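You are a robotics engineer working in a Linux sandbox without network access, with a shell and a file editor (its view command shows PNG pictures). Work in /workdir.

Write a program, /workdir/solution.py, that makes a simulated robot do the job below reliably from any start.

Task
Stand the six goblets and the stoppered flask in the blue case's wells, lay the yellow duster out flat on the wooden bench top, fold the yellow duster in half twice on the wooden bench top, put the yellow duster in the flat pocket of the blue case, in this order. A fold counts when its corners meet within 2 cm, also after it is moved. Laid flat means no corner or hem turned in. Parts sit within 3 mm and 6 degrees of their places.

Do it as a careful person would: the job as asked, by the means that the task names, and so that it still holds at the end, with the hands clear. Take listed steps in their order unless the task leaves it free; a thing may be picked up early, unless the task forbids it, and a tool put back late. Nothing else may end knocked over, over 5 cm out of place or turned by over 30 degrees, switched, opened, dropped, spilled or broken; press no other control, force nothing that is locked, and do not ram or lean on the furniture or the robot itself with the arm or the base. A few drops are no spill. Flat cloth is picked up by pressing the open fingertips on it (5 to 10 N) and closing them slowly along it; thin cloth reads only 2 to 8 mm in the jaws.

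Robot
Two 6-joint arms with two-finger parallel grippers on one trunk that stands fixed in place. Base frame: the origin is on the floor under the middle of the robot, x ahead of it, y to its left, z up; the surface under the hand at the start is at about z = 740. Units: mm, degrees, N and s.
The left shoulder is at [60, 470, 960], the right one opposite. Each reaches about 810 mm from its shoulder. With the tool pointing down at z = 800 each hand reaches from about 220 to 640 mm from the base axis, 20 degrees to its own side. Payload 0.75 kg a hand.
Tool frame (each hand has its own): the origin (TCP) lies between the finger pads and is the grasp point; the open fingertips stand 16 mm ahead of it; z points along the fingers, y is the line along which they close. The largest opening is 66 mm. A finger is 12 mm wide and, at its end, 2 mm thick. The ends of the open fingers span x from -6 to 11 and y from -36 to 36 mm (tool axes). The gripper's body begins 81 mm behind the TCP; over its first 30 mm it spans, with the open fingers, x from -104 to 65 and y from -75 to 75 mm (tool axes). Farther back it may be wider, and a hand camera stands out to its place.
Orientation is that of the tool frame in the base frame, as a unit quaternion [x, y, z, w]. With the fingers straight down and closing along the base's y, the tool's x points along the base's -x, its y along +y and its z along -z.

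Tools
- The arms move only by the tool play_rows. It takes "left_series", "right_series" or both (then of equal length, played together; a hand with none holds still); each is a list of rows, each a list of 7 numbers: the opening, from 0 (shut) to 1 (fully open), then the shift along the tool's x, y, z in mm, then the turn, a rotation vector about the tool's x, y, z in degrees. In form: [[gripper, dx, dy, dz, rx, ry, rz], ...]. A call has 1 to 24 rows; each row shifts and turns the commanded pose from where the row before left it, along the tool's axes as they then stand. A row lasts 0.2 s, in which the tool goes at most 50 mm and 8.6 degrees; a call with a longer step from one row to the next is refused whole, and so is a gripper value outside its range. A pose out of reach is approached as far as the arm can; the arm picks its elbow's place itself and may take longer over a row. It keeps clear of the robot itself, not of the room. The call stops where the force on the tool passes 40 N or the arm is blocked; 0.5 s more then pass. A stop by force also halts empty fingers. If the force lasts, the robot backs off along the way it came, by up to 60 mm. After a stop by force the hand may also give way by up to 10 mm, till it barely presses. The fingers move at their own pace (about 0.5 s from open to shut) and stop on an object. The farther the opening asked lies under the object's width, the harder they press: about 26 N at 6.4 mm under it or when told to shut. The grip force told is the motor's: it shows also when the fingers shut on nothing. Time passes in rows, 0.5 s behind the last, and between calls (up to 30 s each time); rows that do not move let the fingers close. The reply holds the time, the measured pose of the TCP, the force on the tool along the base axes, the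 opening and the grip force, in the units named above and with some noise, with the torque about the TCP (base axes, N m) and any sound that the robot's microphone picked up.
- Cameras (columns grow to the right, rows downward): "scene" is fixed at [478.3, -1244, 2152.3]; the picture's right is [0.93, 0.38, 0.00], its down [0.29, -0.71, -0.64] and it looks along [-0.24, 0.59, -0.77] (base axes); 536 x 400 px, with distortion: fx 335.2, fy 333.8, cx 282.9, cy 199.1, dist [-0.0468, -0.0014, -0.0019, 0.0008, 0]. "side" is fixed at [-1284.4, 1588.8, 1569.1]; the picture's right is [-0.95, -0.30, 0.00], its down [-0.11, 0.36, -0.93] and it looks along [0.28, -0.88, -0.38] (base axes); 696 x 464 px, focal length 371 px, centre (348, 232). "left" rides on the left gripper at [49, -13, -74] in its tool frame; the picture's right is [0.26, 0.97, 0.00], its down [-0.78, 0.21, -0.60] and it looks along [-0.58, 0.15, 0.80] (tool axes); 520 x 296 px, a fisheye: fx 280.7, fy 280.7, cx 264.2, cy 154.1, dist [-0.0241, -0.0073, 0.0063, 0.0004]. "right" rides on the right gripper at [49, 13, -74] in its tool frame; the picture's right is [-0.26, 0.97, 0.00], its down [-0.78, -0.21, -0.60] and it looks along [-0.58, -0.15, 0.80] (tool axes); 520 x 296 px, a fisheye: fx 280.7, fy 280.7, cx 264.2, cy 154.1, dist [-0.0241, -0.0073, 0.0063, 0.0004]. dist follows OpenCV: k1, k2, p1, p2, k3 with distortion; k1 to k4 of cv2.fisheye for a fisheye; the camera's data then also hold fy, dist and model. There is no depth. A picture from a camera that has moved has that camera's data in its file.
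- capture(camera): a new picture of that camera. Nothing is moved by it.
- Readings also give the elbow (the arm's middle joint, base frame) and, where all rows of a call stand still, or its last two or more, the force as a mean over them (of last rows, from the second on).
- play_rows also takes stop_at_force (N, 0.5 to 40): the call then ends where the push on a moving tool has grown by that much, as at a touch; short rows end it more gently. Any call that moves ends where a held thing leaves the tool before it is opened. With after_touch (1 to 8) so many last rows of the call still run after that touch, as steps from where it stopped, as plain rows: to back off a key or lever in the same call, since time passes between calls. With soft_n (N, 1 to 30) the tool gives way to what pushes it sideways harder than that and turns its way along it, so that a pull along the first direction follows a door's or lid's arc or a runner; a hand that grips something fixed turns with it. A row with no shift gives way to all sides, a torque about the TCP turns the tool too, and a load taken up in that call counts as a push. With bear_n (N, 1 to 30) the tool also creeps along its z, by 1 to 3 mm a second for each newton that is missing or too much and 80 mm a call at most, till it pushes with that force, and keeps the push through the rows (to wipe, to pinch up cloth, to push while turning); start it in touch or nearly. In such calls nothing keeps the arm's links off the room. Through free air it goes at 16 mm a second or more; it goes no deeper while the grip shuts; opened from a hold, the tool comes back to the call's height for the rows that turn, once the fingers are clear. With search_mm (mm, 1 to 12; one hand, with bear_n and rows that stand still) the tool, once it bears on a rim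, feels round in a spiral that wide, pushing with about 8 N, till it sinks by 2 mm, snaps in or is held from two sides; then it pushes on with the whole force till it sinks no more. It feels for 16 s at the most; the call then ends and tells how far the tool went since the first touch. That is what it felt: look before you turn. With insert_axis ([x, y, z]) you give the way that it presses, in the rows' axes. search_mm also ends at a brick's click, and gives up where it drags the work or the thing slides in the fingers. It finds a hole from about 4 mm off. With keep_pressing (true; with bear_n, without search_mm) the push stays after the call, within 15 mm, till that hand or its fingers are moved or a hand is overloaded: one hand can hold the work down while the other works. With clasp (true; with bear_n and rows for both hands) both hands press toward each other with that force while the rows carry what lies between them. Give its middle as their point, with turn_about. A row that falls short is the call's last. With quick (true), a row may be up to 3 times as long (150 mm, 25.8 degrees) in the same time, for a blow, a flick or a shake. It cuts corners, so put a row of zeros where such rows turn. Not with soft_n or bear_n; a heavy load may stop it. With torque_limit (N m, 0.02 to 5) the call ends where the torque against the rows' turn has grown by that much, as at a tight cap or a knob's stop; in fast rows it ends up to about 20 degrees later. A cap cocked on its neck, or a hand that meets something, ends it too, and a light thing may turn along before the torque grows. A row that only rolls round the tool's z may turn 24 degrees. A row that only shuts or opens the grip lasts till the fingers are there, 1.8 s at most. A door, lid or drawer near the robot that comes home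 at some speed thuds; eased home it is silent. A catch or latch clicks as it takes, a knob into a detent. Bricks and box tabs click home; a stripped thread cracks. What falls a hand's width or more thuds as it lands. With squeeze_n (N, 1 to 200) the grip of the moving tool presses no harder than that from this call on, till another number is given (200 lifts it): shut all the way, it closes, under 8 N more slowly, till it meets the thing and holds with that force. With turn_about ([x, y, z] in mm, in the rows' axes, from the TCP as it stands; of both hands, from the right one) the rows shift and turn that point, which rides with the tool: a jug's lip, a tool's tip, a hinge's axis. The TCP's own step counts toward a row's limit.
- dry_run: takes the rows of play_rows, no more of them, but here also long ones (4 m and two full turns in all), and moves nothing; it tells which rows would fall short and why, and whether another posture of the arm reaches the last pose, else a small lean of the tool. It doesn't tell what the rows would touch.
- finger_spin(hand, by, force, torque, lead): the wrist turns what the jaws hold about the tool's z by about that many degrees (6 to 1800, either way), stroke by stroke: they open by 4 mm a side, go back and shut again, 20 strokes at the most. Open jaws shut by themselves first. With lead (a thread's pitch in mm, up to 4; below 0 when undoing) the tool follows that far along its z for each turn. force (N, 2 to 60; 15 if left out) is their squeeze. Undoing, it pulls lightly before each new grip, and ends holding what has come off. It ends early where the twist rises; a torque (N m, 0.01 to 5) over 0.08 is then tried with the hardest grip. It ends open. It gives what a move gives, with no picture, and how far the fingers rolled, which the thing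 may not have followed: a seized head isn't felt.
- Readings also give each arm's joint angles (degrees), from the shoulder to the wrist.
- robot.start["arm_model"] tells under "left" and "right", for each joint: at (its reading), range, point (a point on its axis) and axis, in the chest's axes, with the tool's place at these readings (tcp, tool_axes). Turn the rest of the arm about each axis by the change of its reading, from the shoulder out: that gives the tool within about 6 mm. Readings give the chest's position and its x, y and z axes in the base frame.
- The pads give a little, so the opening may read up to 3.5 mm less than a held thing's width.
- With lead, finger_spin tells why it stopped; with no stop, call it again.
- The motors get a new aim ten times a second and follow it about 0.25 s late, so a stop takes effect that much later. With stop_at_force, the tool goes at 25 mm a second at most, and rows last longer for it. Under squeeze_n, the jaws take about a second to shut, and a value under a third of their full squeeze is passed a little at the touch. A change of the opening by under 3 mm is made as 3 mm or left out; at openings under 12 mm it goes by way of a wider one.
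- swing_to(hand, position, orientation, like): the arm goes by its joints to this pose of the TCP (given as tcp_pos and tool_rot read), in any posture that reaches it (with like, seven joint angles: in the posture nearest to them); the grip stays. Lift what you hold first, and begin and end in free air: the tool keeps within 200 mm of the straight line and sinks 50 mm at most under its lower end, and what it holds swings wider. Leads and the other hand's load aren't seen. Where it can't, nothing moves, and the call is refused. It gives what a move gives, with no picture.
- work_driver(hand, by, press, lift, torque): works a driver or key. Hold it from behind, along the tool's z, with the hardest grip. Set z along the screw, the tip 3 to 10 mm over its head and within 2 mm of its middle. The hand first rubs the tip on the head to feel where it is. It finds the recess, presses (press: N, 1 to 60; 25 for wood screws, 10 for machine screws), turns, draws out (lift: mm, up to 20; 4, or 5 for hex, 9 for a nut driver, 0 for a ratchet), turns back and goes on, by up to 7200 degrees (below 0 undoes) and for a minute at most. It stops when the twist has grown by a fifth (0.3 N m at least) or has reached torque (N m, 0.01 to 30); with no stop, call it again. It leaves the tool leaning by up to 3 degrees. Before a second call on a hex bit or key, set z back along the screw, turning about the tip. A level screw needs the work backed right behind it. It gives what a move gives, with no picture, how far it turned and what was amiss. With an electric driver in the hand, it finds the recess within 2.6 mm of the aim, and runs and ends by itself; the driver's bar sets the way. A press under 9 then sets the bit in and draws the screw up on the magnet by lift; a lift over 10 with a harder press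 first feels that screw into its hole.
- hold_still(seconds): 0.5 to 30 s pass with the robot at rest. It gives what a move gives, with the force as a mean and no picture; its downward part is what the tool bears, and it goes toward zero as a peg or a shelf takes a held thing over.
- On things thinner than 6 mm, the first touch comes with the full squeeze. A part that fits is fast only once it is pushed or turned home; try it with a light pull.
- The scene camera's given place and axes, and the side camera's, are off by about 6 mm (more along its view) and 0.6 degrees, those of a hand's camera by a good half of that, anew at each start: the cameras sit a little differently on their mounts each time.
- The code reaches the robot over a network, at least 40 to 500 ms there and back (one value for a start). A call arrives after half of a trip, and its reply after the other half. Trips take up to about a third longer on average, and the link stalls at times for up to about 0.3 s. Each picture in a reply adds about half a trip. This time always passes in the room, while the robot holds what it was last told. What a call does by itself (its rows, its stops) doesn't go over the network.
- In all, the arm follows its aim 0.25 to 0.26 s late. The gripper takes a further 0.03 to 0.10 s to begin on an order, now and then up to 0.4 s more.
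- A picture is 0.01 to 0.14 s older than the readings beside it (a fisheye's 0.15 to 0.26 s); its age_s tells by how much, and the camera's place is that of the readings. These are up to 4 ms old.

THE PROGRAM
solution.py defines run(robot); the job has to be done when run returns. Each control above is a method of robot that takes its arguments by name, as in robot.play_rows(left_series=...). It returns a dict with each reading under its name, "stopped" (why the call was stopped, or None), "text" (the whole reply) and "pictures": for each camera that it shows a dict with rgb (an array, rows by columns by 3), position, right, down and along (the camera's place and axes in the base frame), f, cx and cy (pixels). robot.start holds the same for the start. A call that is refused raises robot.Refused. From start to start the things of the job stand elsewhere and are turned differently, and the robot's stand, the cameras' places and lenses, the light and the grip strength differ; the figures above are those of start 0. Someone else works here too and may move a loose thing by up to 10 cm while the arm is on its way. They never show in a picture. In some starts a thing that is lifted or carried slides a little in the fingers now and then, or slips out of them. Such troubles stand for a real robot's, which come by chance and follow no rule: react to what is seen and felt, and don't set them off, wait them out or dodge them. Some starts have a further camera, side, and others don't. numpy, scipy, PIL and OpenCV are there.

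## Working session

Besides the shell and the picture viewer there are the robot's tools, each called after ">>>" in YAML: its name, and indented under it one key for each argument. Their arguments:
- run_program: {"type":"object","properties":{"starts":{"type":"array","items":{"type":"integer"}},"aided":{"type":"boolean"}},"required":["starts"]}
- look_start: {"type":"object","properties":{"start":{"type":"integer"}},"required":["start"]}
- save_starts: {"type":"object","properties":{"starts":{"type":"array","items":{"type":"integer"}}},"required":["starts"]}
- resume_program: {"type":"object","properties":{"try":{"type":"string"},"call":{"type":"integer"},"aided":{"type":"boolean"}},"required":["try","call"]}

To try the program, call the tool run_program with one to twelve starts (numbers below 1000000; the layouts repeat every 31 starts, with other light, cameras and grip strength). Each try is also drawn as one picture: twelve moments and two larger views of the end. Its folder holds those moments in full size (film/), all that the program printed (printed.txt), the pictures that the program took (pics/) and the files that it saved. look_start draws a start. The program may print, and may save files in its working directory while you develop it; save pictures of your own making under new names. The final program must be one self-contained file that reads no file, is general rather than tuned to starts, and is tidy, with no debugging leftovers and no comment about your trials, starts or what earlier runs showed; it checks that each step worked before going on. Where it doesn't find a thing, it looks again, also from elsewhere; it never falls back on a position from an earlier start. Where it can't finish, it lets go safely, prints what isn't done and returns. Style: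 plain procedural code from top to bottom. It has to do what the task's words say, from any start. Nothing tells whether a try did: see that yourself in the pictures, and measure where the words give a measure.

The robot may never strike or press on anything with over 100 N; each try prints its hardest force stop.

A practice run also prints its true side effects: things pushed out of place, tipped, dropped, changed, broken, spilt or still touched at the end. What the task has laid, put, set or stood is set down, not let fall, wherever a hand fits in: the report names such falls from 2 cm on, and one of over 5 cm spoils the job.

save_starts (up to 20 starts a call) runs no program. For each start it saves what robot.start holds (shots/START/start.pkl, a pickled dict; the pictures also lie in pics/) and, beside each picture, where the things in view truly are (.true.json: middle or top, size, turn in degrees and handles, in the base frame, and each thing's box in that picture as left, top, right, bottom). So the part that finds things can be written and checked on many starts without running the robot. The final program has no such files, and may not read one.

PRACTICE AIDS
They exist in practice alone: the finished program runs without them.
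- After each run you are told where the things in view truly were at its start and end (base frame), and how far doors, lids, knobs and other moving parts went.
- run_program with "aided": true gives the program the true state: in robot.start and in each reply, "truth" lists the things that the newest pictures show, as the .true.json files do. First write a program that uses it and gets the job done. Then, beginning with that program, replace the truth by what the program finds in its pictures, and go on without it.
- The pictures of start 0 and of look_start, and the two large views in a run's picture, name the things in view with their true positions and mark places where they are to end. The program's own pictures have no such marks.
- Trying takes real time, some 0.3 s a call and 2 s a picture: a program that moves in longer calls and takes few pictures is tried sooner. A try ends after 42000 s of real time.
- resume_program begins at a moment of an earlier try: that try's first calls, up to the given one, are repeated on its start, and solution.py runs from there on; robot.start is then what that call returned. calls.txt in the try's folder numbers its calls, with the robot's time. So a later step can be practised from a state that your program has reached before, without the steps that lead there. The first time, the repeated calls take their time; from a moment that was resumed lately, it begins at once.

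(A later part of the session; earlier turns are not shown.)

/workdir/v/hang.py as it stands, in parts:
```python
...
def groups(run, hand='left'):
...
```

```bash
cd /workdir && grep -n "TENT" src/*.py | cut -c1-330; grep -n "def dev_folded" -A14 src/z_dev.py | cut -c1-260; grep -h "TENT\|FOLD1" runs/102_start211/log.txt | cut -c1-260; ls v/*.py | tr '\n' ' '
```

```text
src/f_fold.py:123:    dev_print("TENT excess", {h: round(e, 1) for h, e in excess.items()}, "along", round(skew, 1))  #DEV
169:def dev_folded(tag, shape, frame=None):
170-    if shape is None: return dev_print(tag, "no shape")
171-    frame = frame_of(shape) if frame is None else frame
172-    c = dev_cloth(); t = dev_truth("yellow duster")[0] if c is not None else None
173-    text = ""
174-    if c is not None:
175-        d = {(i, j): length(c[i] - c[j]) for i in range(4) for j in range(i)}
176-        text = "open %.2f corners %s" % (t["lies_open"], c.round().astype(int).tolist())
177-        text += " APART %s" % sorted(round(v) for v in d.values() if v < 100)
178-    dev_print(tag, "area", round(shape["area"]), "sides", sides_of(frame).round().astype(int).tolist(), "dents", dents_of(shape, frame).round().astype(int).tolist(), text)
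179-
180-
181-def dev_hems(hand, inward, reaches):
182-    c = dev_cloth() if dev_truth("yellow duster") else None
183-    text = ""
[424 890s] TENT excess {'left': np.float64(8.0), 'right': np.float64(7.5)} along 3.8
[438 925s] FOLD1 area 39417 sides [138, 288, 143, 276] dents [2, 17, 6, 1] open 0.51 corners [[393, 65, 741], [412, 79, 741], [414, 351, 741], [410, 338, 741]] APART [14, 24]
[603 1309s] TENT excess {'left': np.float64(6.2), 'right': np.float64(-0.8)} along 3.7
[617 1344s] FOLD1 area 40038 sides [140, 286, 142, 279] dents [2, 9, 6, 3] open 0.50 corners [[409, 72, 741], [406, 345, 741], [412, 354, 741], [417, 78, 745]] APART [11, 11]
v/at.py v/b1.py v/b2.py v/b3.py v/b4.py v/cfam.py v/cfam2.py v/chk.py v/cock.py v/cone.py v/copt.py v/cov.py v/cres.py v/cs.py v/csim.py v/dbg1.py v/dr.py v/e80.py v/ends.py v/exm.py v/f2.py v/f_pack_crease.py v/fake.py v/fg.py v/final_101.py v/final_103.py v/fl.py v/flap.py v/folds.py v/gl.py v/gold.py v/h1.py v/h2.py v/h3.py v/h_set_old.py v/hang.py v/hd.py v/hd2.py v/hm.py v/hp.py v/ids.py v/inv.py v/inv2.py v/last.py v/lg.py v/ly.py v/lyall.py v/mv.py v/old_drape_fold.py v/old_e_cloth.py v/old_f_fold.py v/par.py v/pl.py v/pl2.py v/pl3.py v/prof.py v/prof2.py v/pw.py v/q1.py v/q2.py v/q3.py v/r1.py v/r10.py v/r11.py v/r133.py v/r2.py v/r20.py v/r21.py v/r22.py v/r23.py v/r24.py v/r25.py v/r26.py v/r3.py v/r4.py v/r80.py v/r9.py v/reach1.py v/reach2.py v/sh.py v/sides.py v/sm.py v/st.py v/stair.py v/stc.py v/stf.py v/stp.py v/stv.py v/t1.py v/t2.py v/t3.py v/t4.py v/t5.py v/t6.py v/t7.py v/t_hem.py v/t_hem2.py v/t_place.py v/t_side.py v/third.py v/third2.py v/top.py v/twist.py 
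```

```bash
cd /workdir && cat > v/f1.py <<'E'
import re,glob,numpy as np,ast
rows=[]
for f in sorted(glob.glob('runs/0[89]*_start*/log.txt')+glob.glob('runs/10*_start*/log.txt')):
    last=None;n=0;cur=None
    for l in open(f):
        l=l.replace('np.float64','').replace('(','').replace(')','')
        m=re.search(r"TENT excess \{'left': (\S+), 'right': (\S+)\} along (\S+)",l)
        if m: last=[float(x) for x in m.groups()]; n+=1; continue
        if 'FOLD1' in l and 'corners' in l and last:
            c=np.array(ast.literal_eval(re.search(r'corners (\[\[.*\]\])',l).group(1)),float)
            s=ast.literal_eval(re.search(r'sides (\[.*?\])',l).group(1)); d=ast.literal_eval(re.search(r'dents (\[.*?\])',l).group(1))
            o=np.argsort(c[:,1]); R=sorted(o[:2]); 
            a=R[0] if R[0]%2==0 else R[1]; b=R[1] if a==R[0] else R[0]   # a even at right; b odd at right
            aL=(b+2)%4; bL=(a+2)%4     # same layer as a: its neighbour that's not b
            dr=c[a]-c[b]; dl=c[aL]-c[bL]
            cur=[f.split('/')[1].replace('_start',':'),n,last,dr[:2],dl[:2],s,d,None,None]; rows.append(cur); last=None
        for k,t in ((7,'FOLD2'),(8,'PACKED')):
            if t in l and 'APART' in l and cur and cur[k] is None: cur[k]=max(ast.literal_eval(re.search(r'APART (\[.*?\])',l).group(1)) or [0])
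        if 'MISHAP' in l: cur=None
for r in rows:
    if r[0]>='092': print(r[0],r[1],' '.join('%.0f'%x for x in r[2]),'|R',*r[3].astype(int),'L',*r[4].astype(int),'|',*r[5],'|',*r[6][1:3],'|',r[7],r[8])
print(len(rows))
E
python3 v/f1.py
```

```text
092:31 1 11 1 3 |R -9 -8 L -3 -8 | 141 287 142 282 | 11 6 | 24 None
094:66 1 7 6 5 |R -29 -16 L -5 -14 | 140 288 142 278 | 18 5 | 33 None
094:66 2 6 2 5 |R -2 -6 L -2 -3 | 140 283 141 279 | 11 6 | 19 13
094:72 1 9 6 5 |R 4 1 L 2 -3 | 138 277 136 279 | 4 6 | 19 None
094:75 1 9 4 5 |R -6 -7 L -8 -6 | 139 285 143 280 | 7 4 | 13 14
094:80 1 8 -1 2 |R -11 -9 L -6 -6 | 137 285 138 282 | 11 6 | 16 25
094:81 1 4 1 4 |R -4 -11 L 1 -15 | 138 289 137 276 | 8 8 | None None
094:81 2 10 -1 -0 |R -4 -8 L -5 -7 | 143 289 143 276 | 9 8 | None None
094:82 6 11 -2 -3 |R -6 -6 L -2 -7 | 140 284 139 280 | 6 5 | 9 9
094:84 1 8 -3 -4 |R 3 -2 L 2 -1 | 142 279 140 280 | 7 6 | 8 9
099:124 2 -5 nan 2 |R -14 -25 L 4 -17 | 144 296 128 280 | 23 6 | None None
099:125 1 7 6 3 |R 7 0 L 6 -3 | 144 282 142 280 | 5 8 | 10 5
099:126 1 10 8 4 |R 3 -3 L 1 -4 | 139 283 140 280 | 5 7 | 12 6
099:129 1 3 -0 0 |R -2 -5 L -6 -4 | 142 283 139 280 | 8 4 | 10 9
099:130 1 10 1 -1 |R 8 0 L 2 -1 | 140 280 140 280 | 6 4 | 13 None
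099:130 3 9 6 -3 |R 6 0 L 2 -4 | 143 281 139 280 | 5 5 | None None
099:132 1 3 nan -1 |R 4 -6 L 7 -4 | 141 280 140 279 | 5 8 | 12 9
099:135 1 8 11 0 |R 6 -2 L 2 -5 | 142 280 142 276 | 5 8 | 6 7
099:136 1 9 -1 1 |R -3 -11 L -7 -5 | 140 286 145 279 | 6 5 | 17 15
099:139 1 7 3 0 |R 3 -1 L 3 -3 | 141 280 138 281 | 4 8 | 9 9
099:145 2 6 3 5 |R -4 -2 L -12 -2 | 141 281 145 282 | 6 7 | None None
099:145 3 6 6 10 |R -10 -14 L -10 -11 | 136 288 147 286 | 14 7 | None None
099:145 4 8 6 -4 |R 16 -15 L 9 -5 | 143 281 142 281 | 5 7 | 27 None
099:145 5 4 5 2 |R -7 -13 L 0 -7 | 145 288 140 277 | 14 7 | None None
102:130 1 6 2 -0 |R -2 -2 L -3 -2 | 143 279 137 276 | 7 3 | 12 9
102:130 3 3 4 6 |R -7 -25 L 5 -15 | 140 297 139 273 | 15 9 | None None
102:200 1 9 6 -2 |R -2 -4 L 4 -7 | 140 286 139 276 | 7 10 | 16 17
102:202 1 -5 -4 7 |R -1 -17 L 11 -13 | 138 294 141 281 | 8 13 | None None
102:202 3 9 9 7 |R -23 -9 L -7 -11 | 140 287 140 284 | 13 4 | 26 None
102:204 1 4 4 8 |R -6 -9 L -5 -8 | 140 286 138 281 | 10 3 | 18 16
102:204 2 5 3 1 |R -2 -6 L -2 -2 | 140 284 138 281 | 6 6 | 14 None
102:208 1 9 1 6 |R -5 -10 L -7 -6 | 139 285 142 276 | 8 6 | 9 7
102:208 2 8 5 1 |R 4 0 L 4 -3 | 139 283 142 280 | 5 9 | 13 14
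102:209 1 11 12 5 |R -4 -3 L -4 -3 | 138 284 142 283 | 6 3 | 8 19
102:209 2 nan 7 -1 |R -7 -12 L 7 -21 | 143 294 137 275 | 12 11 | None None
102:210 1 nan 4 4 |R -5 -3 L -4 -2 | 140 286 141 281 | 6 7 | 17 16
102:211 1 8 8 4 |R -19 -14 L -4 -13 | 138 288 143 276 | 17 6 | None None
102:211 2 6 -1 4 |R -8 -6 L -6 -9 | 140 286 142 279 | 9 6 | 22 17
102:3 1 9 3 -0 |R -15 -8 L -8 -8 | 142 287 142 277 | 14 4 | None None
102:66 1 5 3 -0 |R 3 -4 L 5 -2 | 140 281 142 278 | 6 7 | 10 10
102:72 1 5 0 -1 |R 8 -2 L 4 -7 | 136 278 137 282 | 1 8 | 7 6
62
```

```bash
cd /workdir && cat > v/f3.py <<'E'
import re,glob,numpy as np,ast
def C(l): return np.array(ast.literal_eval(re.search(r'corners (\[\[.*\]\])',l).group(1)),float)
for f in sorted(glob.glob('runs/09[4-9]*_start*/log.txt')+glob.glob('runs/10*_start*/log.txt')):
    R=None;line=''
    for l in open(f):
        if 'corners [[' not in l: continue
        if 'FOLD1' in l:
            if '|F2' in line: print(line)
            c=C(l); o=np.argsort(c[:,1]); R=o[:2]; L=o[:1:-1]; line=f.split('/')[1].replace('_start',':')
        for t,n in (('FOLD2','F2'),('turned','TU'),('PACKED','PK')):
            if t in l and R is not None:
                c=C(l); d=c[[R[1],L[0],L[1]]]-c[R[0]]
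                if n!='F2': d=np.c_[d[:,1],-d[:,0],d[:,2]]
                s=ast.literal_eval(re.search(r'sides (\[.*?\])',l).group(1)); dd=ast.literal_eval(re.search(r'dents (\[.*?\])',l).group(1))
                m=max(np.linalg.norm(c[i]-c[j]) for i in range(4) for j in range(i))
                line+=' |%s %s =%d'%(n,' '.join('%d,%d'%tuple(x[:2]) for x in d),m)
                if n=='F2': line+=' s'+','.join(str(x-140) for x in s)+' d%d'%dd[1]
    if '|F2' in line: print(line)
E
python3 v/f3.py
```

```text
094:66 |F2 30,15 24,-6 18,12 =33 s-1,10,4,-9 d7
094:66 |F2 4,4 6,0 11,13 =18 s7,5,2,-2 d7 |TU 4,4 6,0 11,14 =18 |PK 1,-4 0,-7 2,6 =13
094:72 |F2 7,4 -3,15 -9,-1 =18 s-1,9,2,4 d6
094:75 |F2 4,5 4,0 0,12 =12 s3,3,4,0 d3 |TU 3,5 5,0 0,13 =14 |PK 0,-3 -1,-6 -4,7 =14
094:80 |F2 13,9 6,-5 0,6 =15 s0,5,-4,-3 d8 |TU 12,10 6,-4 0,6 =15 |PK -7,-7 -16,-19 -22,-7 =24
094:82 |F2 7,5 7,4 5,8 =9 s-2,2,4,1 d5 |TU 7,4 7,3 5,7 =8 |PK 7,6 3,6 2,7 =9
094:84 |F2 -4,0 -1,6 -2,1 =7 s1,-1,2,1 d4 |TU -4,0 -1,7 -2,1 =8 |PK -3,2 0,7 -1,2 =8
099:125 |F2 6,0 5,3 8,2 =9 s4,3,2,6 d4 |TU 6,-1 6,3 8,2 =8 |PK 2,-2 0,1 3,-2 =4
099:126 |F2 -2,3 4,11 4,10 =11 s5,2,3,0 d7 |TU -3,3 4,12 3,11 =12 |PK -3,2 0,6 -1,6 =6
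099:129 |F2 1,5 6,-1 5,9 =10 s4,0,2,2 d2 |TU 2,4 7,-2 5,9 =11 |PK -1,3 3,-3 1,6 =9
099:130 |F2 7,0 7,10 9,7 =12 s1,0,1,0 d6 |TU 7,0 7,10 9,7 =12
099:132 |F2 -2,5 -4,9 -2,6 =12 s1,4,2,-1 d2 |TU -2,5 -3,9 -2,5 =11 |PK -1,7 -6,6 -5,3 =9
099:135 |F2 -6,2 -2,5 -1,5 =6 s0,2,2,0 d2 |TU -6,2 -1,6 -1,5 =7 |PK -3,6 -1,5 -3,3 =6
099:136 |F2 2,11 3,-6 4,7 =17 s4,5,1,3 d3 |TU 1,11 4,-5 4,8 =16 |PK 2,7 3,-8 3,3 =15
099:139 |F2 -2,1 -3,8 0,7 =8 s0,0,1,0 d2 |TU -2,1 -3,9 0,7 =9 |PK -1,3 -4,7 -2,6 =8
099:145 |F2 -14,14 -2,27 2,24 =27 s2,12,2,9 d3
102:130 |F2 1,3 0,3 -2,10 =11 s1,1,2,0 d5 |TU 1,3 1,4 -2,10 =10 |PK 1,3 -1,1 -3,8 =8
102:200 |F2 2,3 2,14 3,16 =16 s1,5,0,-1 d4 |TU 2,3 2,14 2,15 =15 |PK 1,3 0,17 0,16 =17
102:202 |F2 24,9 16,-11 10,8 =25 s-10,11,8,-1 d8
102:204 |F2 6,8 6,1 7,16 =17 s1,7,1,-3 d5 |TU 6,9 6,2 7,18 =19 |PK 4,6 4,-1 5,15 =16
102:204 |F2 2,7 -3,1 0,14 =14 s1,6,-1,-1 d4
102:208 |F2 2,7 1,0 -3,8 =9 s0,2,3,0 d2 |TU 2,8 2,1 -4,8 =9 |PK 0,4 -1,-2 -3,5 =7
102:208 |F2 3,1 -5,4 -4,3 =13 s3,1,3,3 d2 |TU 4,1 -5,3 -3,3 =11 |PK 2,-2 -7,0 -6,-1 =13
102:209 |F2 3,3 1,-4 -1,3 =8 s0,3,5,1 d4 |TU 3,3 0,-4 -1,3 =8 |PK 2,-2 2,-7 0,2 =19
102:210 |F2 5,2 3,10 2,17 =17 s1,7,2,2 d6 |TU 4,3 3,10 2,17 =17 |PK -2,-3 -2,5 -3,13 =16
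102:211 |F2 9,6 8,2 9,20 =22 s2,8,3,0 d4 |TU 8,6 8,2 8,21 =22 |PK 2,4 1,0 -1,16 =16
102:66 |F2 -3,3 -4,9 -2,5 =10 s2,1,2,1 d3 |TU -3,2 -3,9 -2,5 =9 |PK -3,3 -6,7 -5,4 =9
102:72 |F2 -7,2 -5,3 -3,4 =7 s2,2,1,0 d1 |TU -6,2 -4,4 -3,4 =6 |PK -2,4 -4,4 -4,4 =6
```

```bash
cd /workdir && cat > v/f4.py <<'E'
import re,glob,numpy as np,ast,pickle
def C(l): return np.array(ast.literal_eval(re.search(r'corners (\[\[.*\]\])',l).group(1)),float)
rows=[]
for f in sorted(glob.glob('runs/0[789]*_start*/log.txt')+glob.glob('runs/10*_start*/log.txt')):
    cur=None
    for l in open(f):
        if 'corners [[' not in l or 'dents' not in l: continue
        for t,n in (('FOLD1','F1'),('FOLD2','F2'),('turned','TU'),('PACKED','PK')):
            if t in l:
                if n=='F1': cur=dict(name=f.split('/')[1].replace('_start',':')); rows.append(cur)
                if cur is None: continue
                c=C(l); s=ast.literal_eval(re.search(r'sides (\[.*?\])',l).group(1)); dd=ast.literal_eval(re.search(r'dents (\[.*?\])',l).group(1))
                cur[n]=dict(c=c,s=np.array(s),d=np.array(dd),a=int(re.search(r'area (\d+)',l).group(1)),m=max(np.linalg.norm(c[i]-c[j]) for i in range(4) for j in range(i)))
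rows=[r for r in rows if 'F2' in r]
pickle.dump(rows,open('v/f4.pkl','wb'))
rows.sort(key=lambda r:max(r['F2']['m'],r.get('PK',{'m':0})['m']))
for r in rows:
    a,b=r['F1'],r['F2']
    print(r['name'],'F1',a['s'][1]-280,*a['d'][1:3],'F2',*(b['s']-140),'d',b['d'][1],'TU',*(r['TU']['s'][[1,2]]-140 if 'TU' in r else ()),'|',*np.ptp(b['c'][:,:2],axis=0).astype(int),'=%d'%b['m'],'PK' in r and '%d d%d'%(r['PK']['m'],r['PK']['d'][2]) or '')
E
python3 v/f4.py
```

```text
099:135 F1 0 5 8 F2 0 2 2 0 d 2 TU 2 1 | 6 5 =6 6 d3
102:72 F1 -2 1 8 F2 2 2 1 0 d 1 TU 2 2 | 7 4 =7 6 d0
094:84 F1 -1 7 6 F2 1 -1 2 1 d 4 TU 2 0 | 4 6 =7 8 d4
099:139 F1 0 4 8 F2 0 0 1 0 d 2 TU 1 0 | 3 8 =8 8 d1
102:208 F1 5 8 6 F2 0 2 3 0 d 2 TU 1 2 | 5 8 =9 7 d0
094:82 F1 4 6 5 F2 -2 2 4 1 d 5 TU 0 1 | 7 8 =9 9 d8
099:125 F1 2 5 8 F2 4 3 2 6 d 4 TU 4 2 | 8 3 =9 4 d3
080:7 F1 -4 6 4 F2 0 8 5 0 d 5 TU 3 8 | 3 9 =9 10 d4
102:66 F1 1 6 7 F2 2 1 2 1 d 3 TU 3 1 | 4 9 =10 9 d0
099:129 F1 3 8 4 F2 4 0 2 2 d 2 TU 5 0 | 6 10 =10 9 d2
072:3 F1 0 9 4 F2 1 0 3 0 d 1 TU 2 1 | 5 8 =11 8 d2
082:12 F1 4 5 9 F2 3 2 2 0 d 3 TU 3 2 | 7 2 =9 11 d1
099:126 F1 3 5 7 F2 5 2 3 0 d 7 TU 6 2 | 6 11 =11 6 d1
102:130 F1 -1 7 3 F2 1 1 2 0 d 5 TU 2 -1 | 3 10 =11 8 d2
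099:132 F1 0 5 8 F2 1 4 2 -1 d 2 TU 2 4 | 4 9 =12 9 d2
082:9 F1 1 8 3 F2 5 2 2 0 d 2 TU 5 2 | 9 10 =12 8 d1
099:130 F1 0 6 4 F2 1 0 1 0 d 6 TU 1 -1 | 9 10 =12 
102:208 F1 3 5 9 F2 3 1 3 3 d 2 TU 5 1 | 8 4 =13 13 d2
094:75 F1 5 7 4 F2 3 3 4 0 d 3 TU 3 3 | 4 12 =12 14 d0
102:204 F1 4 6 6 F2 1 6 -1 -1 d 4 TU | 5 14 =14 
080:13 F1 6 5 7 F2 -4 4 3 -3 d 3 TU -4 3 | 8 8 =9 14 d1
082:1 F1 8 12 7 F2 5 1 4 4 d 2 TU 4 2 | 14 11 =14 12 d1
075:1 F1 9 6 11 F2 7 8 3 -6 d 6 TU 8 9 | 12 8 =14 12 d2
082:21 F1 0 9 5 F2 11 0 0 3 d 10 TU 11 -1 | 13 9 =14 13 d8
082:5 F1 4 9 5 F2 3 6 1 -4 d 4 TU 3 3 | 8 13 =13 15 d1
080:10 F1 2 3 6 F2 5 2 6 4 d 3 TU 7 2 | 5 9 =10 16 d3
102:200 F1 6 7 10 F2 1 5 0 -1 d 4 TU 2 4 | 3 16 =16 17 d4
099:136 F1 6 6 5 F2 4 5 1 3 d 3 TU 5 5 | 4 17 =17 15 d1
080:22 F1 4 7 9 F2 -6 0 4 -2 d 4 TU -5 0 | 12 5 =12 17 d6
102:210 F1 6 6 7 F2 1 7 2 2 d 6 TU 1 9 | 5 17 =17 16 d0
102:204 F1 6 10 3 F2 1 7 1 -3 d 5 TU 2 9 | 7 16 =17 16 d1
082:8 F1 6 11 4 F2 4 4 3 -3 d 8 TU 3 3 | 9 15 =17 11 d1
094:72 F1 -3 4 6 F2 -1 9 2 4 d 6 TU | 16 16 =18 
094:66 F1 3 11 6 F2 7 5 2 -2 d 7 TU 7 7 | 11 13 =18 13 d4
102:209 F1 4 6 3 F2 0 3 5 1 d 4 TU 1 3 | 4 7 =8 19 d1
080:0 F1 2 6 5 F2 1 1 1 2 d 3 TU 3 1 | 18 8 =19 18 d2
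080:14 F1 1 1 8 F2 -1 5 3 -3 d 9 TU -1 6 | 13 13 =16 22 d9
102:211 F1 6 9 6 F2 2 8 3 0 d 4 TU 2 10 | 9 20 =22 16 d4
082:2 F1 7 14 6 F2 1 5 1 2 d 2 TU 0 5 | 17 19 =19 22 d0
080:14 F1 10 1 13 F2 5 10 1 -13 d 9 TU | 19 18 =24 
092:31 F1 7 11 6 F2 11 5 3 -1 d 9 TU | 17 18 =24 
080:4 F1 10 14 9 F2 1 10 6 0 d 10 TU 2 9 | 12 21 =24 15 d3
094:80 F1 5 11 6 F2 0 5 -4 -3 d 8 TU 1 3 | 13 14 =15 24 d5
080:19 F1 5 11 7 F2 4 4 4 7 d 3 TU 8 3 | 23 8 =23 25 d7
102:202 F1 7 13 4 F2 -10 11 8 -1 d 8 TU | 24 20 =25 
099:145 F1 1 5 7 F2 2 12 2 9 d 3 TU | 16 27 =27 
080:24 F1 14 7 19 F2 -7 15 7 6 d 15 TU | 15 26 =27 
079:14 F1 1 10 7 F2 2 13 3 -16 d 8 TU 1 14 | 9 27 =33 23 d3
094:66 F1 8 18 5 F2 -1 10 4 -9 d 7 TU | 30 21 =33 
080:7 F1 8 8 6 F2 -7 17 6 15 d 3 TU | 24 28 =36 
075:20 F1 12 6 14 F2 9 6 0 -6 d 6 TU 9 4 | 39 29 =41 53 d10
```

```bash
cd /workdir && grep -v "#DEV" src/e_cloth.py | sed -n '60,240p' | cut -c1-170; cat src/t_cloth.py; grep -n "def dev_report" -A12 src/z_dev.py | cut -c1-220;  grep -n "def dev_budget" -A6 src/z_dev.py | cut -c1-200; grep -n "DEV_CLOCK\|1900" src/*.py | cut -c1-160
```

```text
def held_at(hand, spot, height, yaw, tilt=34.0):
    """The pose for holding cloth over a spot: at `height`, or as much higher as the case needs.

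    The right hand is tilted by at least `tilt`, which keeps its bracket from the left hand."""
    ahead = bearing(hand, spot)
    if hand == "right":
        slack = np.interp(length(np.asarray(spot) - shoulder(hand)[:2]), (660, 750), (28, 3)) * np.interp(height, (420, 600), (1, 0))
        yaw = np.clip(yaw, ahead - slack, ahead + slack)
    for more in range(0, 150, 5):
        T = tips_at(hand, spot, height + more, yaw, tilt) if hand == "right" else leaning(hand, spot, height + more, yaw)
        if T is not None and clearance(hand, T, 0) > 9:
            return T
    return None


def board_side():
    """How far to the left the board reaches."""
    return float(carry(WORLD["board"], [[-165, 107, 0], [165, 107, 0]])[:, 1].max())


def holds_cloth(hand):
    return ARM[hand]["grip"] == 0 and ARM[hand]["width"] > 0.7


def lead(tracks, speed=20.0, **options):
    """Lead the hands through their lists of poses in one smooth move, and check that they keep their hold."""
    paths, poses = {hand: [] for hand in tracks}, {hand: tool(hand) for hand in tracks}
    holders = [hand for hand in ARM if holds_cloth(hand)]
    for goals in zip(*tracks.values()):
        goals = dict(zip(tracks, goals))
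        if any(T is None or true_joints(hand, T, USUAL) is None for hand, T in goals.items()):
            raise Trouble("the duster is out of reach")
        n = max(len(line(poses[hand], T, speed)) for hand, T in goals.items())
        for hand, T in goals.items():
            q = paths[hand][-1] if paths[hand] else ARM[hand]["q"]
            paths[hand] += (joint_path(hand, line(poses[hand], T, n=n), q)
                            or list(np.linspace(q, true_joints(hand, T, q), n + 1)[1:]))
        poses = goals
    why = follow(paths, **options)
    if holders and (why or not all(map(holds_cloth, holders))):
        raise Trouble(why or "the duster slipped out")


def pocket_places(points):
    """Places as they lie from the pocket's middle, along the case's axes."""
    return (points - carry(WORLD["case"], POCKET_MIDDLE)[:2]) @ WORLD["case"][:2, :2]


def pinch_pose(hand, spot, yaw, tilt=0.0):
    """The pose for a pinch, on the bench or in the pocket, if the arm reaches it and keeps clear there."""
    packed = np.all(np.abs(pocket_places(spot)) < POCKET_SIZE / 2)
    T = tips_at(hand, spot, POCKET + 8 - BENCH if packed else 4, yaw, tilt)
    if T is None or T[2, 2] > -0.7 or clearance(hand, shifted(T, (4 if packed else -4) * UP), PINCH_OPENING) < 7 - WORLD["daring"]:
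        return None
    return T


def downward(T, force):
    return dict(bear_n=force, insert_axis=(T[:3, :3].T @ -UP).tolist())


def press_on(hand, T):
    """Set the open fingertips on the cloth and keep them pressing there."""
    far = length(tool(hand)[:2, 3] - T[:2, 3]) > 60
    if (far and go(hand, raised(hand, T, np.clip(tool(hand)[2, 3] - T[2, 3], 60, 170)), grip=PINCH_OPENING)
            or go(hand, raised(hand, T, 40), grip=PINCH_OPENING) or move(hand, T, speed=14)):
        raise Trouble("the way to the duster is not free")
    play({hand: still_rows(hand, 6)}, keep_pressing=True, **downward(T, 6))


def gather(hand, T):
    """Close the pressing fingertips along the cloth and lift a little. Tells whether they hold it."""
    for _ in range(3):
        widths = np.r_[np.arange(ARM[hand]["width"] - 4, 0, -4), 0, 0, 0]
        if not play({hand: [[w / FULL, 0.05 * (-1) ** k, 0, 0, 0, 0, 0] for k, w in enumerate(widths)]}, **downward(T, 6)):
            break
    ARM[hand]["grip"] = 0.0
    move(hand, raised(hand, T, 14), speed=12)
    anchor(hand)
    return holds_cloth(hand)


def pinch(hand, T):
    press_on(hand, T)
    return gather(hand, T)


def let_go(hands, rise=70.0):
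    for hand in hands:
        ARM[hand]["grip"] = 30.0
    play({hand: still_rows(hand, 2) for hand in hands})
    lead({hand: [raised(hand, tool(hand), rise)] for hand in hands}, speed=18)


def drag(spot, shift, swivel=0.0, opening=56.0, across=False, back=0.0):
    """Press the left fingertips on the cloth and draw it along the bench, turning it by `swivel`, and then `back` from the robot."""
    yaw = nearest_yaw("left", spot, (90 if across else heading(shift)) - swivel / 2)
    T, end = pinch_pose("left", spot, yaw), pinch_pose("left", spot + shift, yaw + swivel)
    if T is None or end is None:
        return False
    if go("left", raised("left", T, 45), grip=opening) or move("left", T, speed=14):
        raise Trouble("the way to the duster is not free")
    press = downward(T, 3)
    trace("left", [T] * 5 + line(T, end, n=int(min(max(length(shift) / 10, abs(swivel) / 4) + 1, 17))), rest=1, **press)
    miss = gap(end, tool("left")) * (1, 1, 0, 0, 0, 1)
    if length(miss[:2]) > 5:
        trace("left", line(tool("left"), nudged(tool("left"), 0.7 * miss), n=3), rest=1, **press)
    if back:
        trace("left", line(tool("left"), shifted(tool("left"), (back, 0, 0)), n=int(back / 10) + 1), rest=1, **press)
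    move("left", raised("left", tool("left"), 45), speed=16)
    anchor("left")
    return True


def slide(shape, shift, swivel):
    """Shift and turn the flat duster, pulling it where it follows by itself."""
    middle, way = shape["middle"], unit(shift)
    aside = np.clip(107 ** 2 * np.radians(swivel) / max(length(shift), 1), -85, 85) * np.array([way[1], -way[0]])
    for ahead, share in product((135, 110, 85, 65, 45, 25, 0), (1, 0.6, 0.2)):
        arm = ahead * way + share * aside
        moved = shift + turn(2, swivel)[:2, :2] @ arm - arm
        if (depth_in(shape, middle + arm) > 36 and min(0, moved[0]) + (middle + arm)[0] > BENCH_EDGE + 25
                and drag(middle + arm, moved, swivel)):
            return


def stretch():
    """Draw the left hand outward till the cloth between the hands is taut; returns the span."""
    for _ in range(3):
        before = tip_of("left")
        outward = unit((before - tip_of("right")) * [1, 1, 0])
        play({"left": still_rows("left", 16)}, bear_n=2, insert_axis=(tool("left")[:3, :3].T @ outward).tolist())
        if length(tip_of("left") - before) < 25:
            break
    span = length(tip_of("left") - tip_of("right"))
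    lead({"left": [shifted(tool("left"), -12 * outward)]})
    anchor("left")
    return span


def clamp(hand):
    ARM[hand]["grip"] = 0.0
    play({hand: [[width / FULL, 0, 0, 0, 0, 0, 0] for width in (54, 42, 30, 18, 6, 0, 0) if width < ARM[hand]["width"]]})
    return holds_cloth(hand)


def free_middle():
    """The middle of the free part of the bench."""
    return np.array([420.0, board_side() + 225])


def point_down(hand):
    """Bring a hand, however its wrist is turned, to its own side of the free bench with the fingers slanting down."""
    spot = (320, board_side() + 30) if hand == "right" else (350, board_side() + 330)
    goal = held_at(hand, spot, 400, -90 * SIDE[hand])
    for _ in range(3):
        anchor(hand)
        if not follow({hand: joint_path(hand, wheel(tool(hand), goal)) or joint_line(hand, true_joints(hand, goal, USUAL))}):
            return


def withdraw(hand):
    """Open a hand wherever it is, and take it up and aside."""
    set_grip(hand, 40 if tip_of(hand)[2] < RIM + 30 else FULL)
    if tool(hand)[2, 2] > 0:
        point_down(hand)
    elif tip_of(hand)[2] < 950:
        go(hand, raised(hand, tool(hand), 960 - tip_of(hand)[2]))
    park(hand)


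def put_duster_down():
    """Whichever hand holds the duster lowers it onto the bench; both hands go clear."""
    holder = next((hand for hand in ARM if holds_cloth(hand)), "left")
    withdraw(OTHER[holder])
    x, y, z = tip_of(holder)
    if holds_cloth(holder) and (z > BENCH + 45 or y < board_side() or x < BENCH_EDGE + 30):
        if z < BENCH + 330:
            go(holder, raised(holder, tool(holder), BENCH + 330 - z))
        point_down(holder)

def main(robot):
    dev_begin(robot)
    DEV["budget"] = 3
    park("right")
    see_to_duster()
    dev_print("CLOTH DONE")
73:def dev_report(tag):
74-    t = dev_truth("yellow duster")
75-    if t:
76-        c = dev_cloth()
77-        dev_print(tag, "open", t[0]["lies_open"], "top", t[0]["top_z"], "corners", c.round().tolist(),
78-                  "sides", [round(length(c[i] - c[(i + 1) % 4])) for i in range(4)] + [round(length(c[i] - c[i + 2])) for i in range(2)], {k: v for k, v in t[0].items() if k not in ("name", "centre", "corners", "top_z
79-
80-
81-def dev_now(tag=None):
82-    dev_scene()
83-    if tag: dev_report(tag)
84-    return dev_cloth()
85-
190:def dev_budget():
191-    DEV["mishaps"] = DEV.get("mishaps", 0) + 1
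192-    if DEV["mishaps"] > DEV.get("budget", 99): raise SystemError("dev budget")
193-
194-
195-def yaw_of(hand):
196-    return heading(tool(hand)[:2, 1]) - 90
src/t_again.py:5:    DEV["until"] = 1900
```

```bash
cd /workdir && cp -r src v/src_103 && cat src/t_again.py | head -12; grep -n "until" src/z_dev.py | cut -c1-200; grep -n "def frame_of" -A24 src/d_cloth_see.py | cut -c1-170; grep -n "^def survey" -A26 src/*.py | grep -v "survey_set\|h_set" | cut -c1-190; sed -n 1,58p src/e_cloth.py | cut -c1-170
```

```text
def main(robot):
    global press_down
    DEV["until"] = 1900
    get_ready(robot)
    real = press_down

    def cock(T):
        global press_down
        press_down = real
        side = 38 + (0, 0, 0, 90, 180, -90)[int(robot.start["left_tcp_pos"][0] * 10) % 6]
32:    if (DEV.get("clock") or 0) > DEV.get("until", 1e9):
33:        DEV.pop("until"); raise SystemError("dev clock")
92:def frame_of(shape):
93-    """The four-sided figure that fits the duster's outline: its corners, anticlockwise from the near right."""
94-    points = shape["outline"][~shape["doubtful"] & (shape["outline"][:, 0] > BENCH_EDGE + 6)]
95-    corners = cv2.boxPoints(cv2.minAreaRect(shape["outline"].astype(np.float32))).astype(float)
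96-    corners = corners[np.argsort([(heading(c - corners.mean(0)) + 180) % 360 for c in corners])]
97-    for reach in (22, 10, 5):
98-        lines = []
99-        for a, b in zip(corners, np.roll(corners, -1, 0)):
100-            along = (points - a) @ (b - a) / length(b - a) ** 2
101-            near = points[(along > 0.1) & (along < 0.9) & (np.abs(cross2(unit(b - a), points - a)) < reach)]
102-            lines.append(fit_line(near) if len(near) > 0.3 * length(b - a) else (a, unit(b - a)))
103-        corners = np.array([p + u * cross2(q - p, v) / cross2(u, v) for (p, u), (q, v) in zip(lines[-1:] + lines, lines)])
104-    return corners
105-
106-
107-def box_round(spot, size):
108-    """Points along the sides of a square."""
109-    steps = np.linspace(-size / 2, size / 2, 7)
110-    return np.array([(x, y) for x in steps for y in steps if size / 2 in (abs(x), abs(y))]) + np.asarray(spot)[:2]
111-
112-
113-def overhead(points, twist):
114-    """The pose from which the left camera shows most of these places of the bench, as much from above as it can."""
115-    arm, points = ARM["left"], np.c_[points, np.full(len(points), BENCH)]
116-    free = cv2.distanceTransform(np.pad(~arm["fingers"], 1).astype(np.uint8), cv2.DIST_L2, 3)[1:-1, 1:-1]
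src/d_cloth_see.py:137:def survey(points):
src/d_cloth_see.py-138-    """Map the duster, which is expected within these places; from one picture if that can show all of its outline."""
src/d_cloth_see.py-139-    maps = []
src/d_cloth_see.py-140-    for count in range(4):
src/d_cloth_see.py-141-        maps.append(glance(points))
src/d_cloth_see.py-142-        maps.sort(key=lambda flat: -np.sum(flat > 1))
src/d_cloth_see.py-143-        flat, shape = maps[0], shape_from(maps[0])
src/d_cloth_see.py-144-        for other in maps[1:] if shape is not None and shape["doubtful"].sum() > 5 else ():
src/d_cloth_see.py-145-            flat = np.where(np.isnan(flat), other, flat)
src/d_cloth_see.py-146-            shape = shape_from(flat)
src/d_cloth_see.py-147-        if shape is None or shape["doubtful"].sum() < 6:
src/d_cloth_see.py-148-            break
src/d_cloth_see.py-149-        hidden = shape["outline"][shape["doubtful"]]
src/d_cloth_see.py-150-        if count == 0:
src/d_cloth_see.py-151-            points = shape["outline"] + (25 + 25 * shape["doubtful"][:, None]) * unit(shape["outline"] - shape["middle"])
src/d_cloth_see.py-152-            points = points[::20]
src/d_cloth_see.py-153-        else:
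src/d_cloth_see.py-154-            points = box_round(hidden[np.argsort(np.linalg.norm(hidden - hidden[0], axis=1))[len(hidden) // 3]], 220)
src/d_cloth_see.py-155-    dev_shape(shape, flat)  #DEV
src/d_cloth_see.py-156-    return shape
src/d_cloth_see.py-157-
src/d_cloth_see.py-158-
src/d_cloth_see.py-159-def hanging_outline(view, top):
src/d_cloth_see.py-160-    """The outline of the duster hanging from `top`: the camera's place, a ray for each point, and which of them are hidden."""
src/d_cloth_see.py-161-    fingers = ARM[view["hand"]]["fingers"]
src/d_cloth_see.py-162-    axis = project(view, top - np.arange(60, 420, 20)[:, None] * UP)
src/d_cloth_see.py-163-    near = cv2.polylines(np.zeros(fingers.shape, np.uint8), [axis.astype(np.int32)], False, 1, 290) > 0
--


# ---------------------------------------------------------------- handling the duster

DUSTER = 278.0                   # length of its sides
PINCH_OPENING = 36.0
POCKET_MIDDLE = np.array([-60.5, 0.0, POCKET])       # in the case's frame
POCKET_SIZE = np.array([181.0, 192.0])


def tip_of(hand):
    return carry(tool(hand), FINGERTIP)


def nearest_yaw(hand, spot, pleat):
    """Of the two yaws that make a pleat along `pleat`, the one that twists the wrist less."""
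    ahead = bearing(hand, spot)
    return ahead + wrapped(2 * (pleat - ahead)) / 2


def tool_at(tip, yaw, tilt, roll=0.0):
    R = aimed(yaw, tilt) @ turn(2, roll)
    return pose(np.asarray(tip) - R @ FINGERTIP, R)


def rolled(T, angle):
    return None if T is None else T @ pose((0, 0, 0), turn(2, angle))


def stance(T):
    """A pose as the fingertips' place, its yaw, its tilt and its roll."""
    tilt = np.degrees(np.arccos(np.clip(-T[2, 2], -1, 1)))
    yaw = heading(T[:, 2]) if tilt > 20 else heading(T[:, 1]) - 90
    return np.r_[carry(T, FINGERTIP), wrapped(yaw), tilt, heading(aimed(yaw, tilt).T @ T[:3, 0])]


def wheel(A, B):
    """Poses from A to B with the fingertips going straight, while yaw, tilt and roll each change evenly."""
    return [tool_at(s[:3], *s[3:]) for s in np.linspace(stance(A), stance(B), 25)[1:]]


def tips_at(hand, spot, height, yaw, tilt=0.0):
    """The pose with the fingertips `height` over a spot of the bench, tilted as far as the reach needs."""
    for t in np.arange(tilt, 91, 2.0):
        T = tool_at((spot[0], spot[1], BENCH + height), yaw, t)
        if reachable(hand, T) and reachable(hand, shifted(T, 8 * toward(bearing(hand, spot)))):
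            return T
    return None


def leaning(hand, spot, height, yaw):
    """As tips_at, but leaning away from the shoulder whatever the yaw."""
    ahead = bearing(hand, spot)
    for lean in np.arange(0, 91, 2.0):
        T = tool_at((spot[0], spot[1], BENCH + height), ahead, lean, ahead - yaw)
        if reachable(hand, T) and reachable(hand, shifted(T, 8 * toward(ahead))):
            return T
    return None
```

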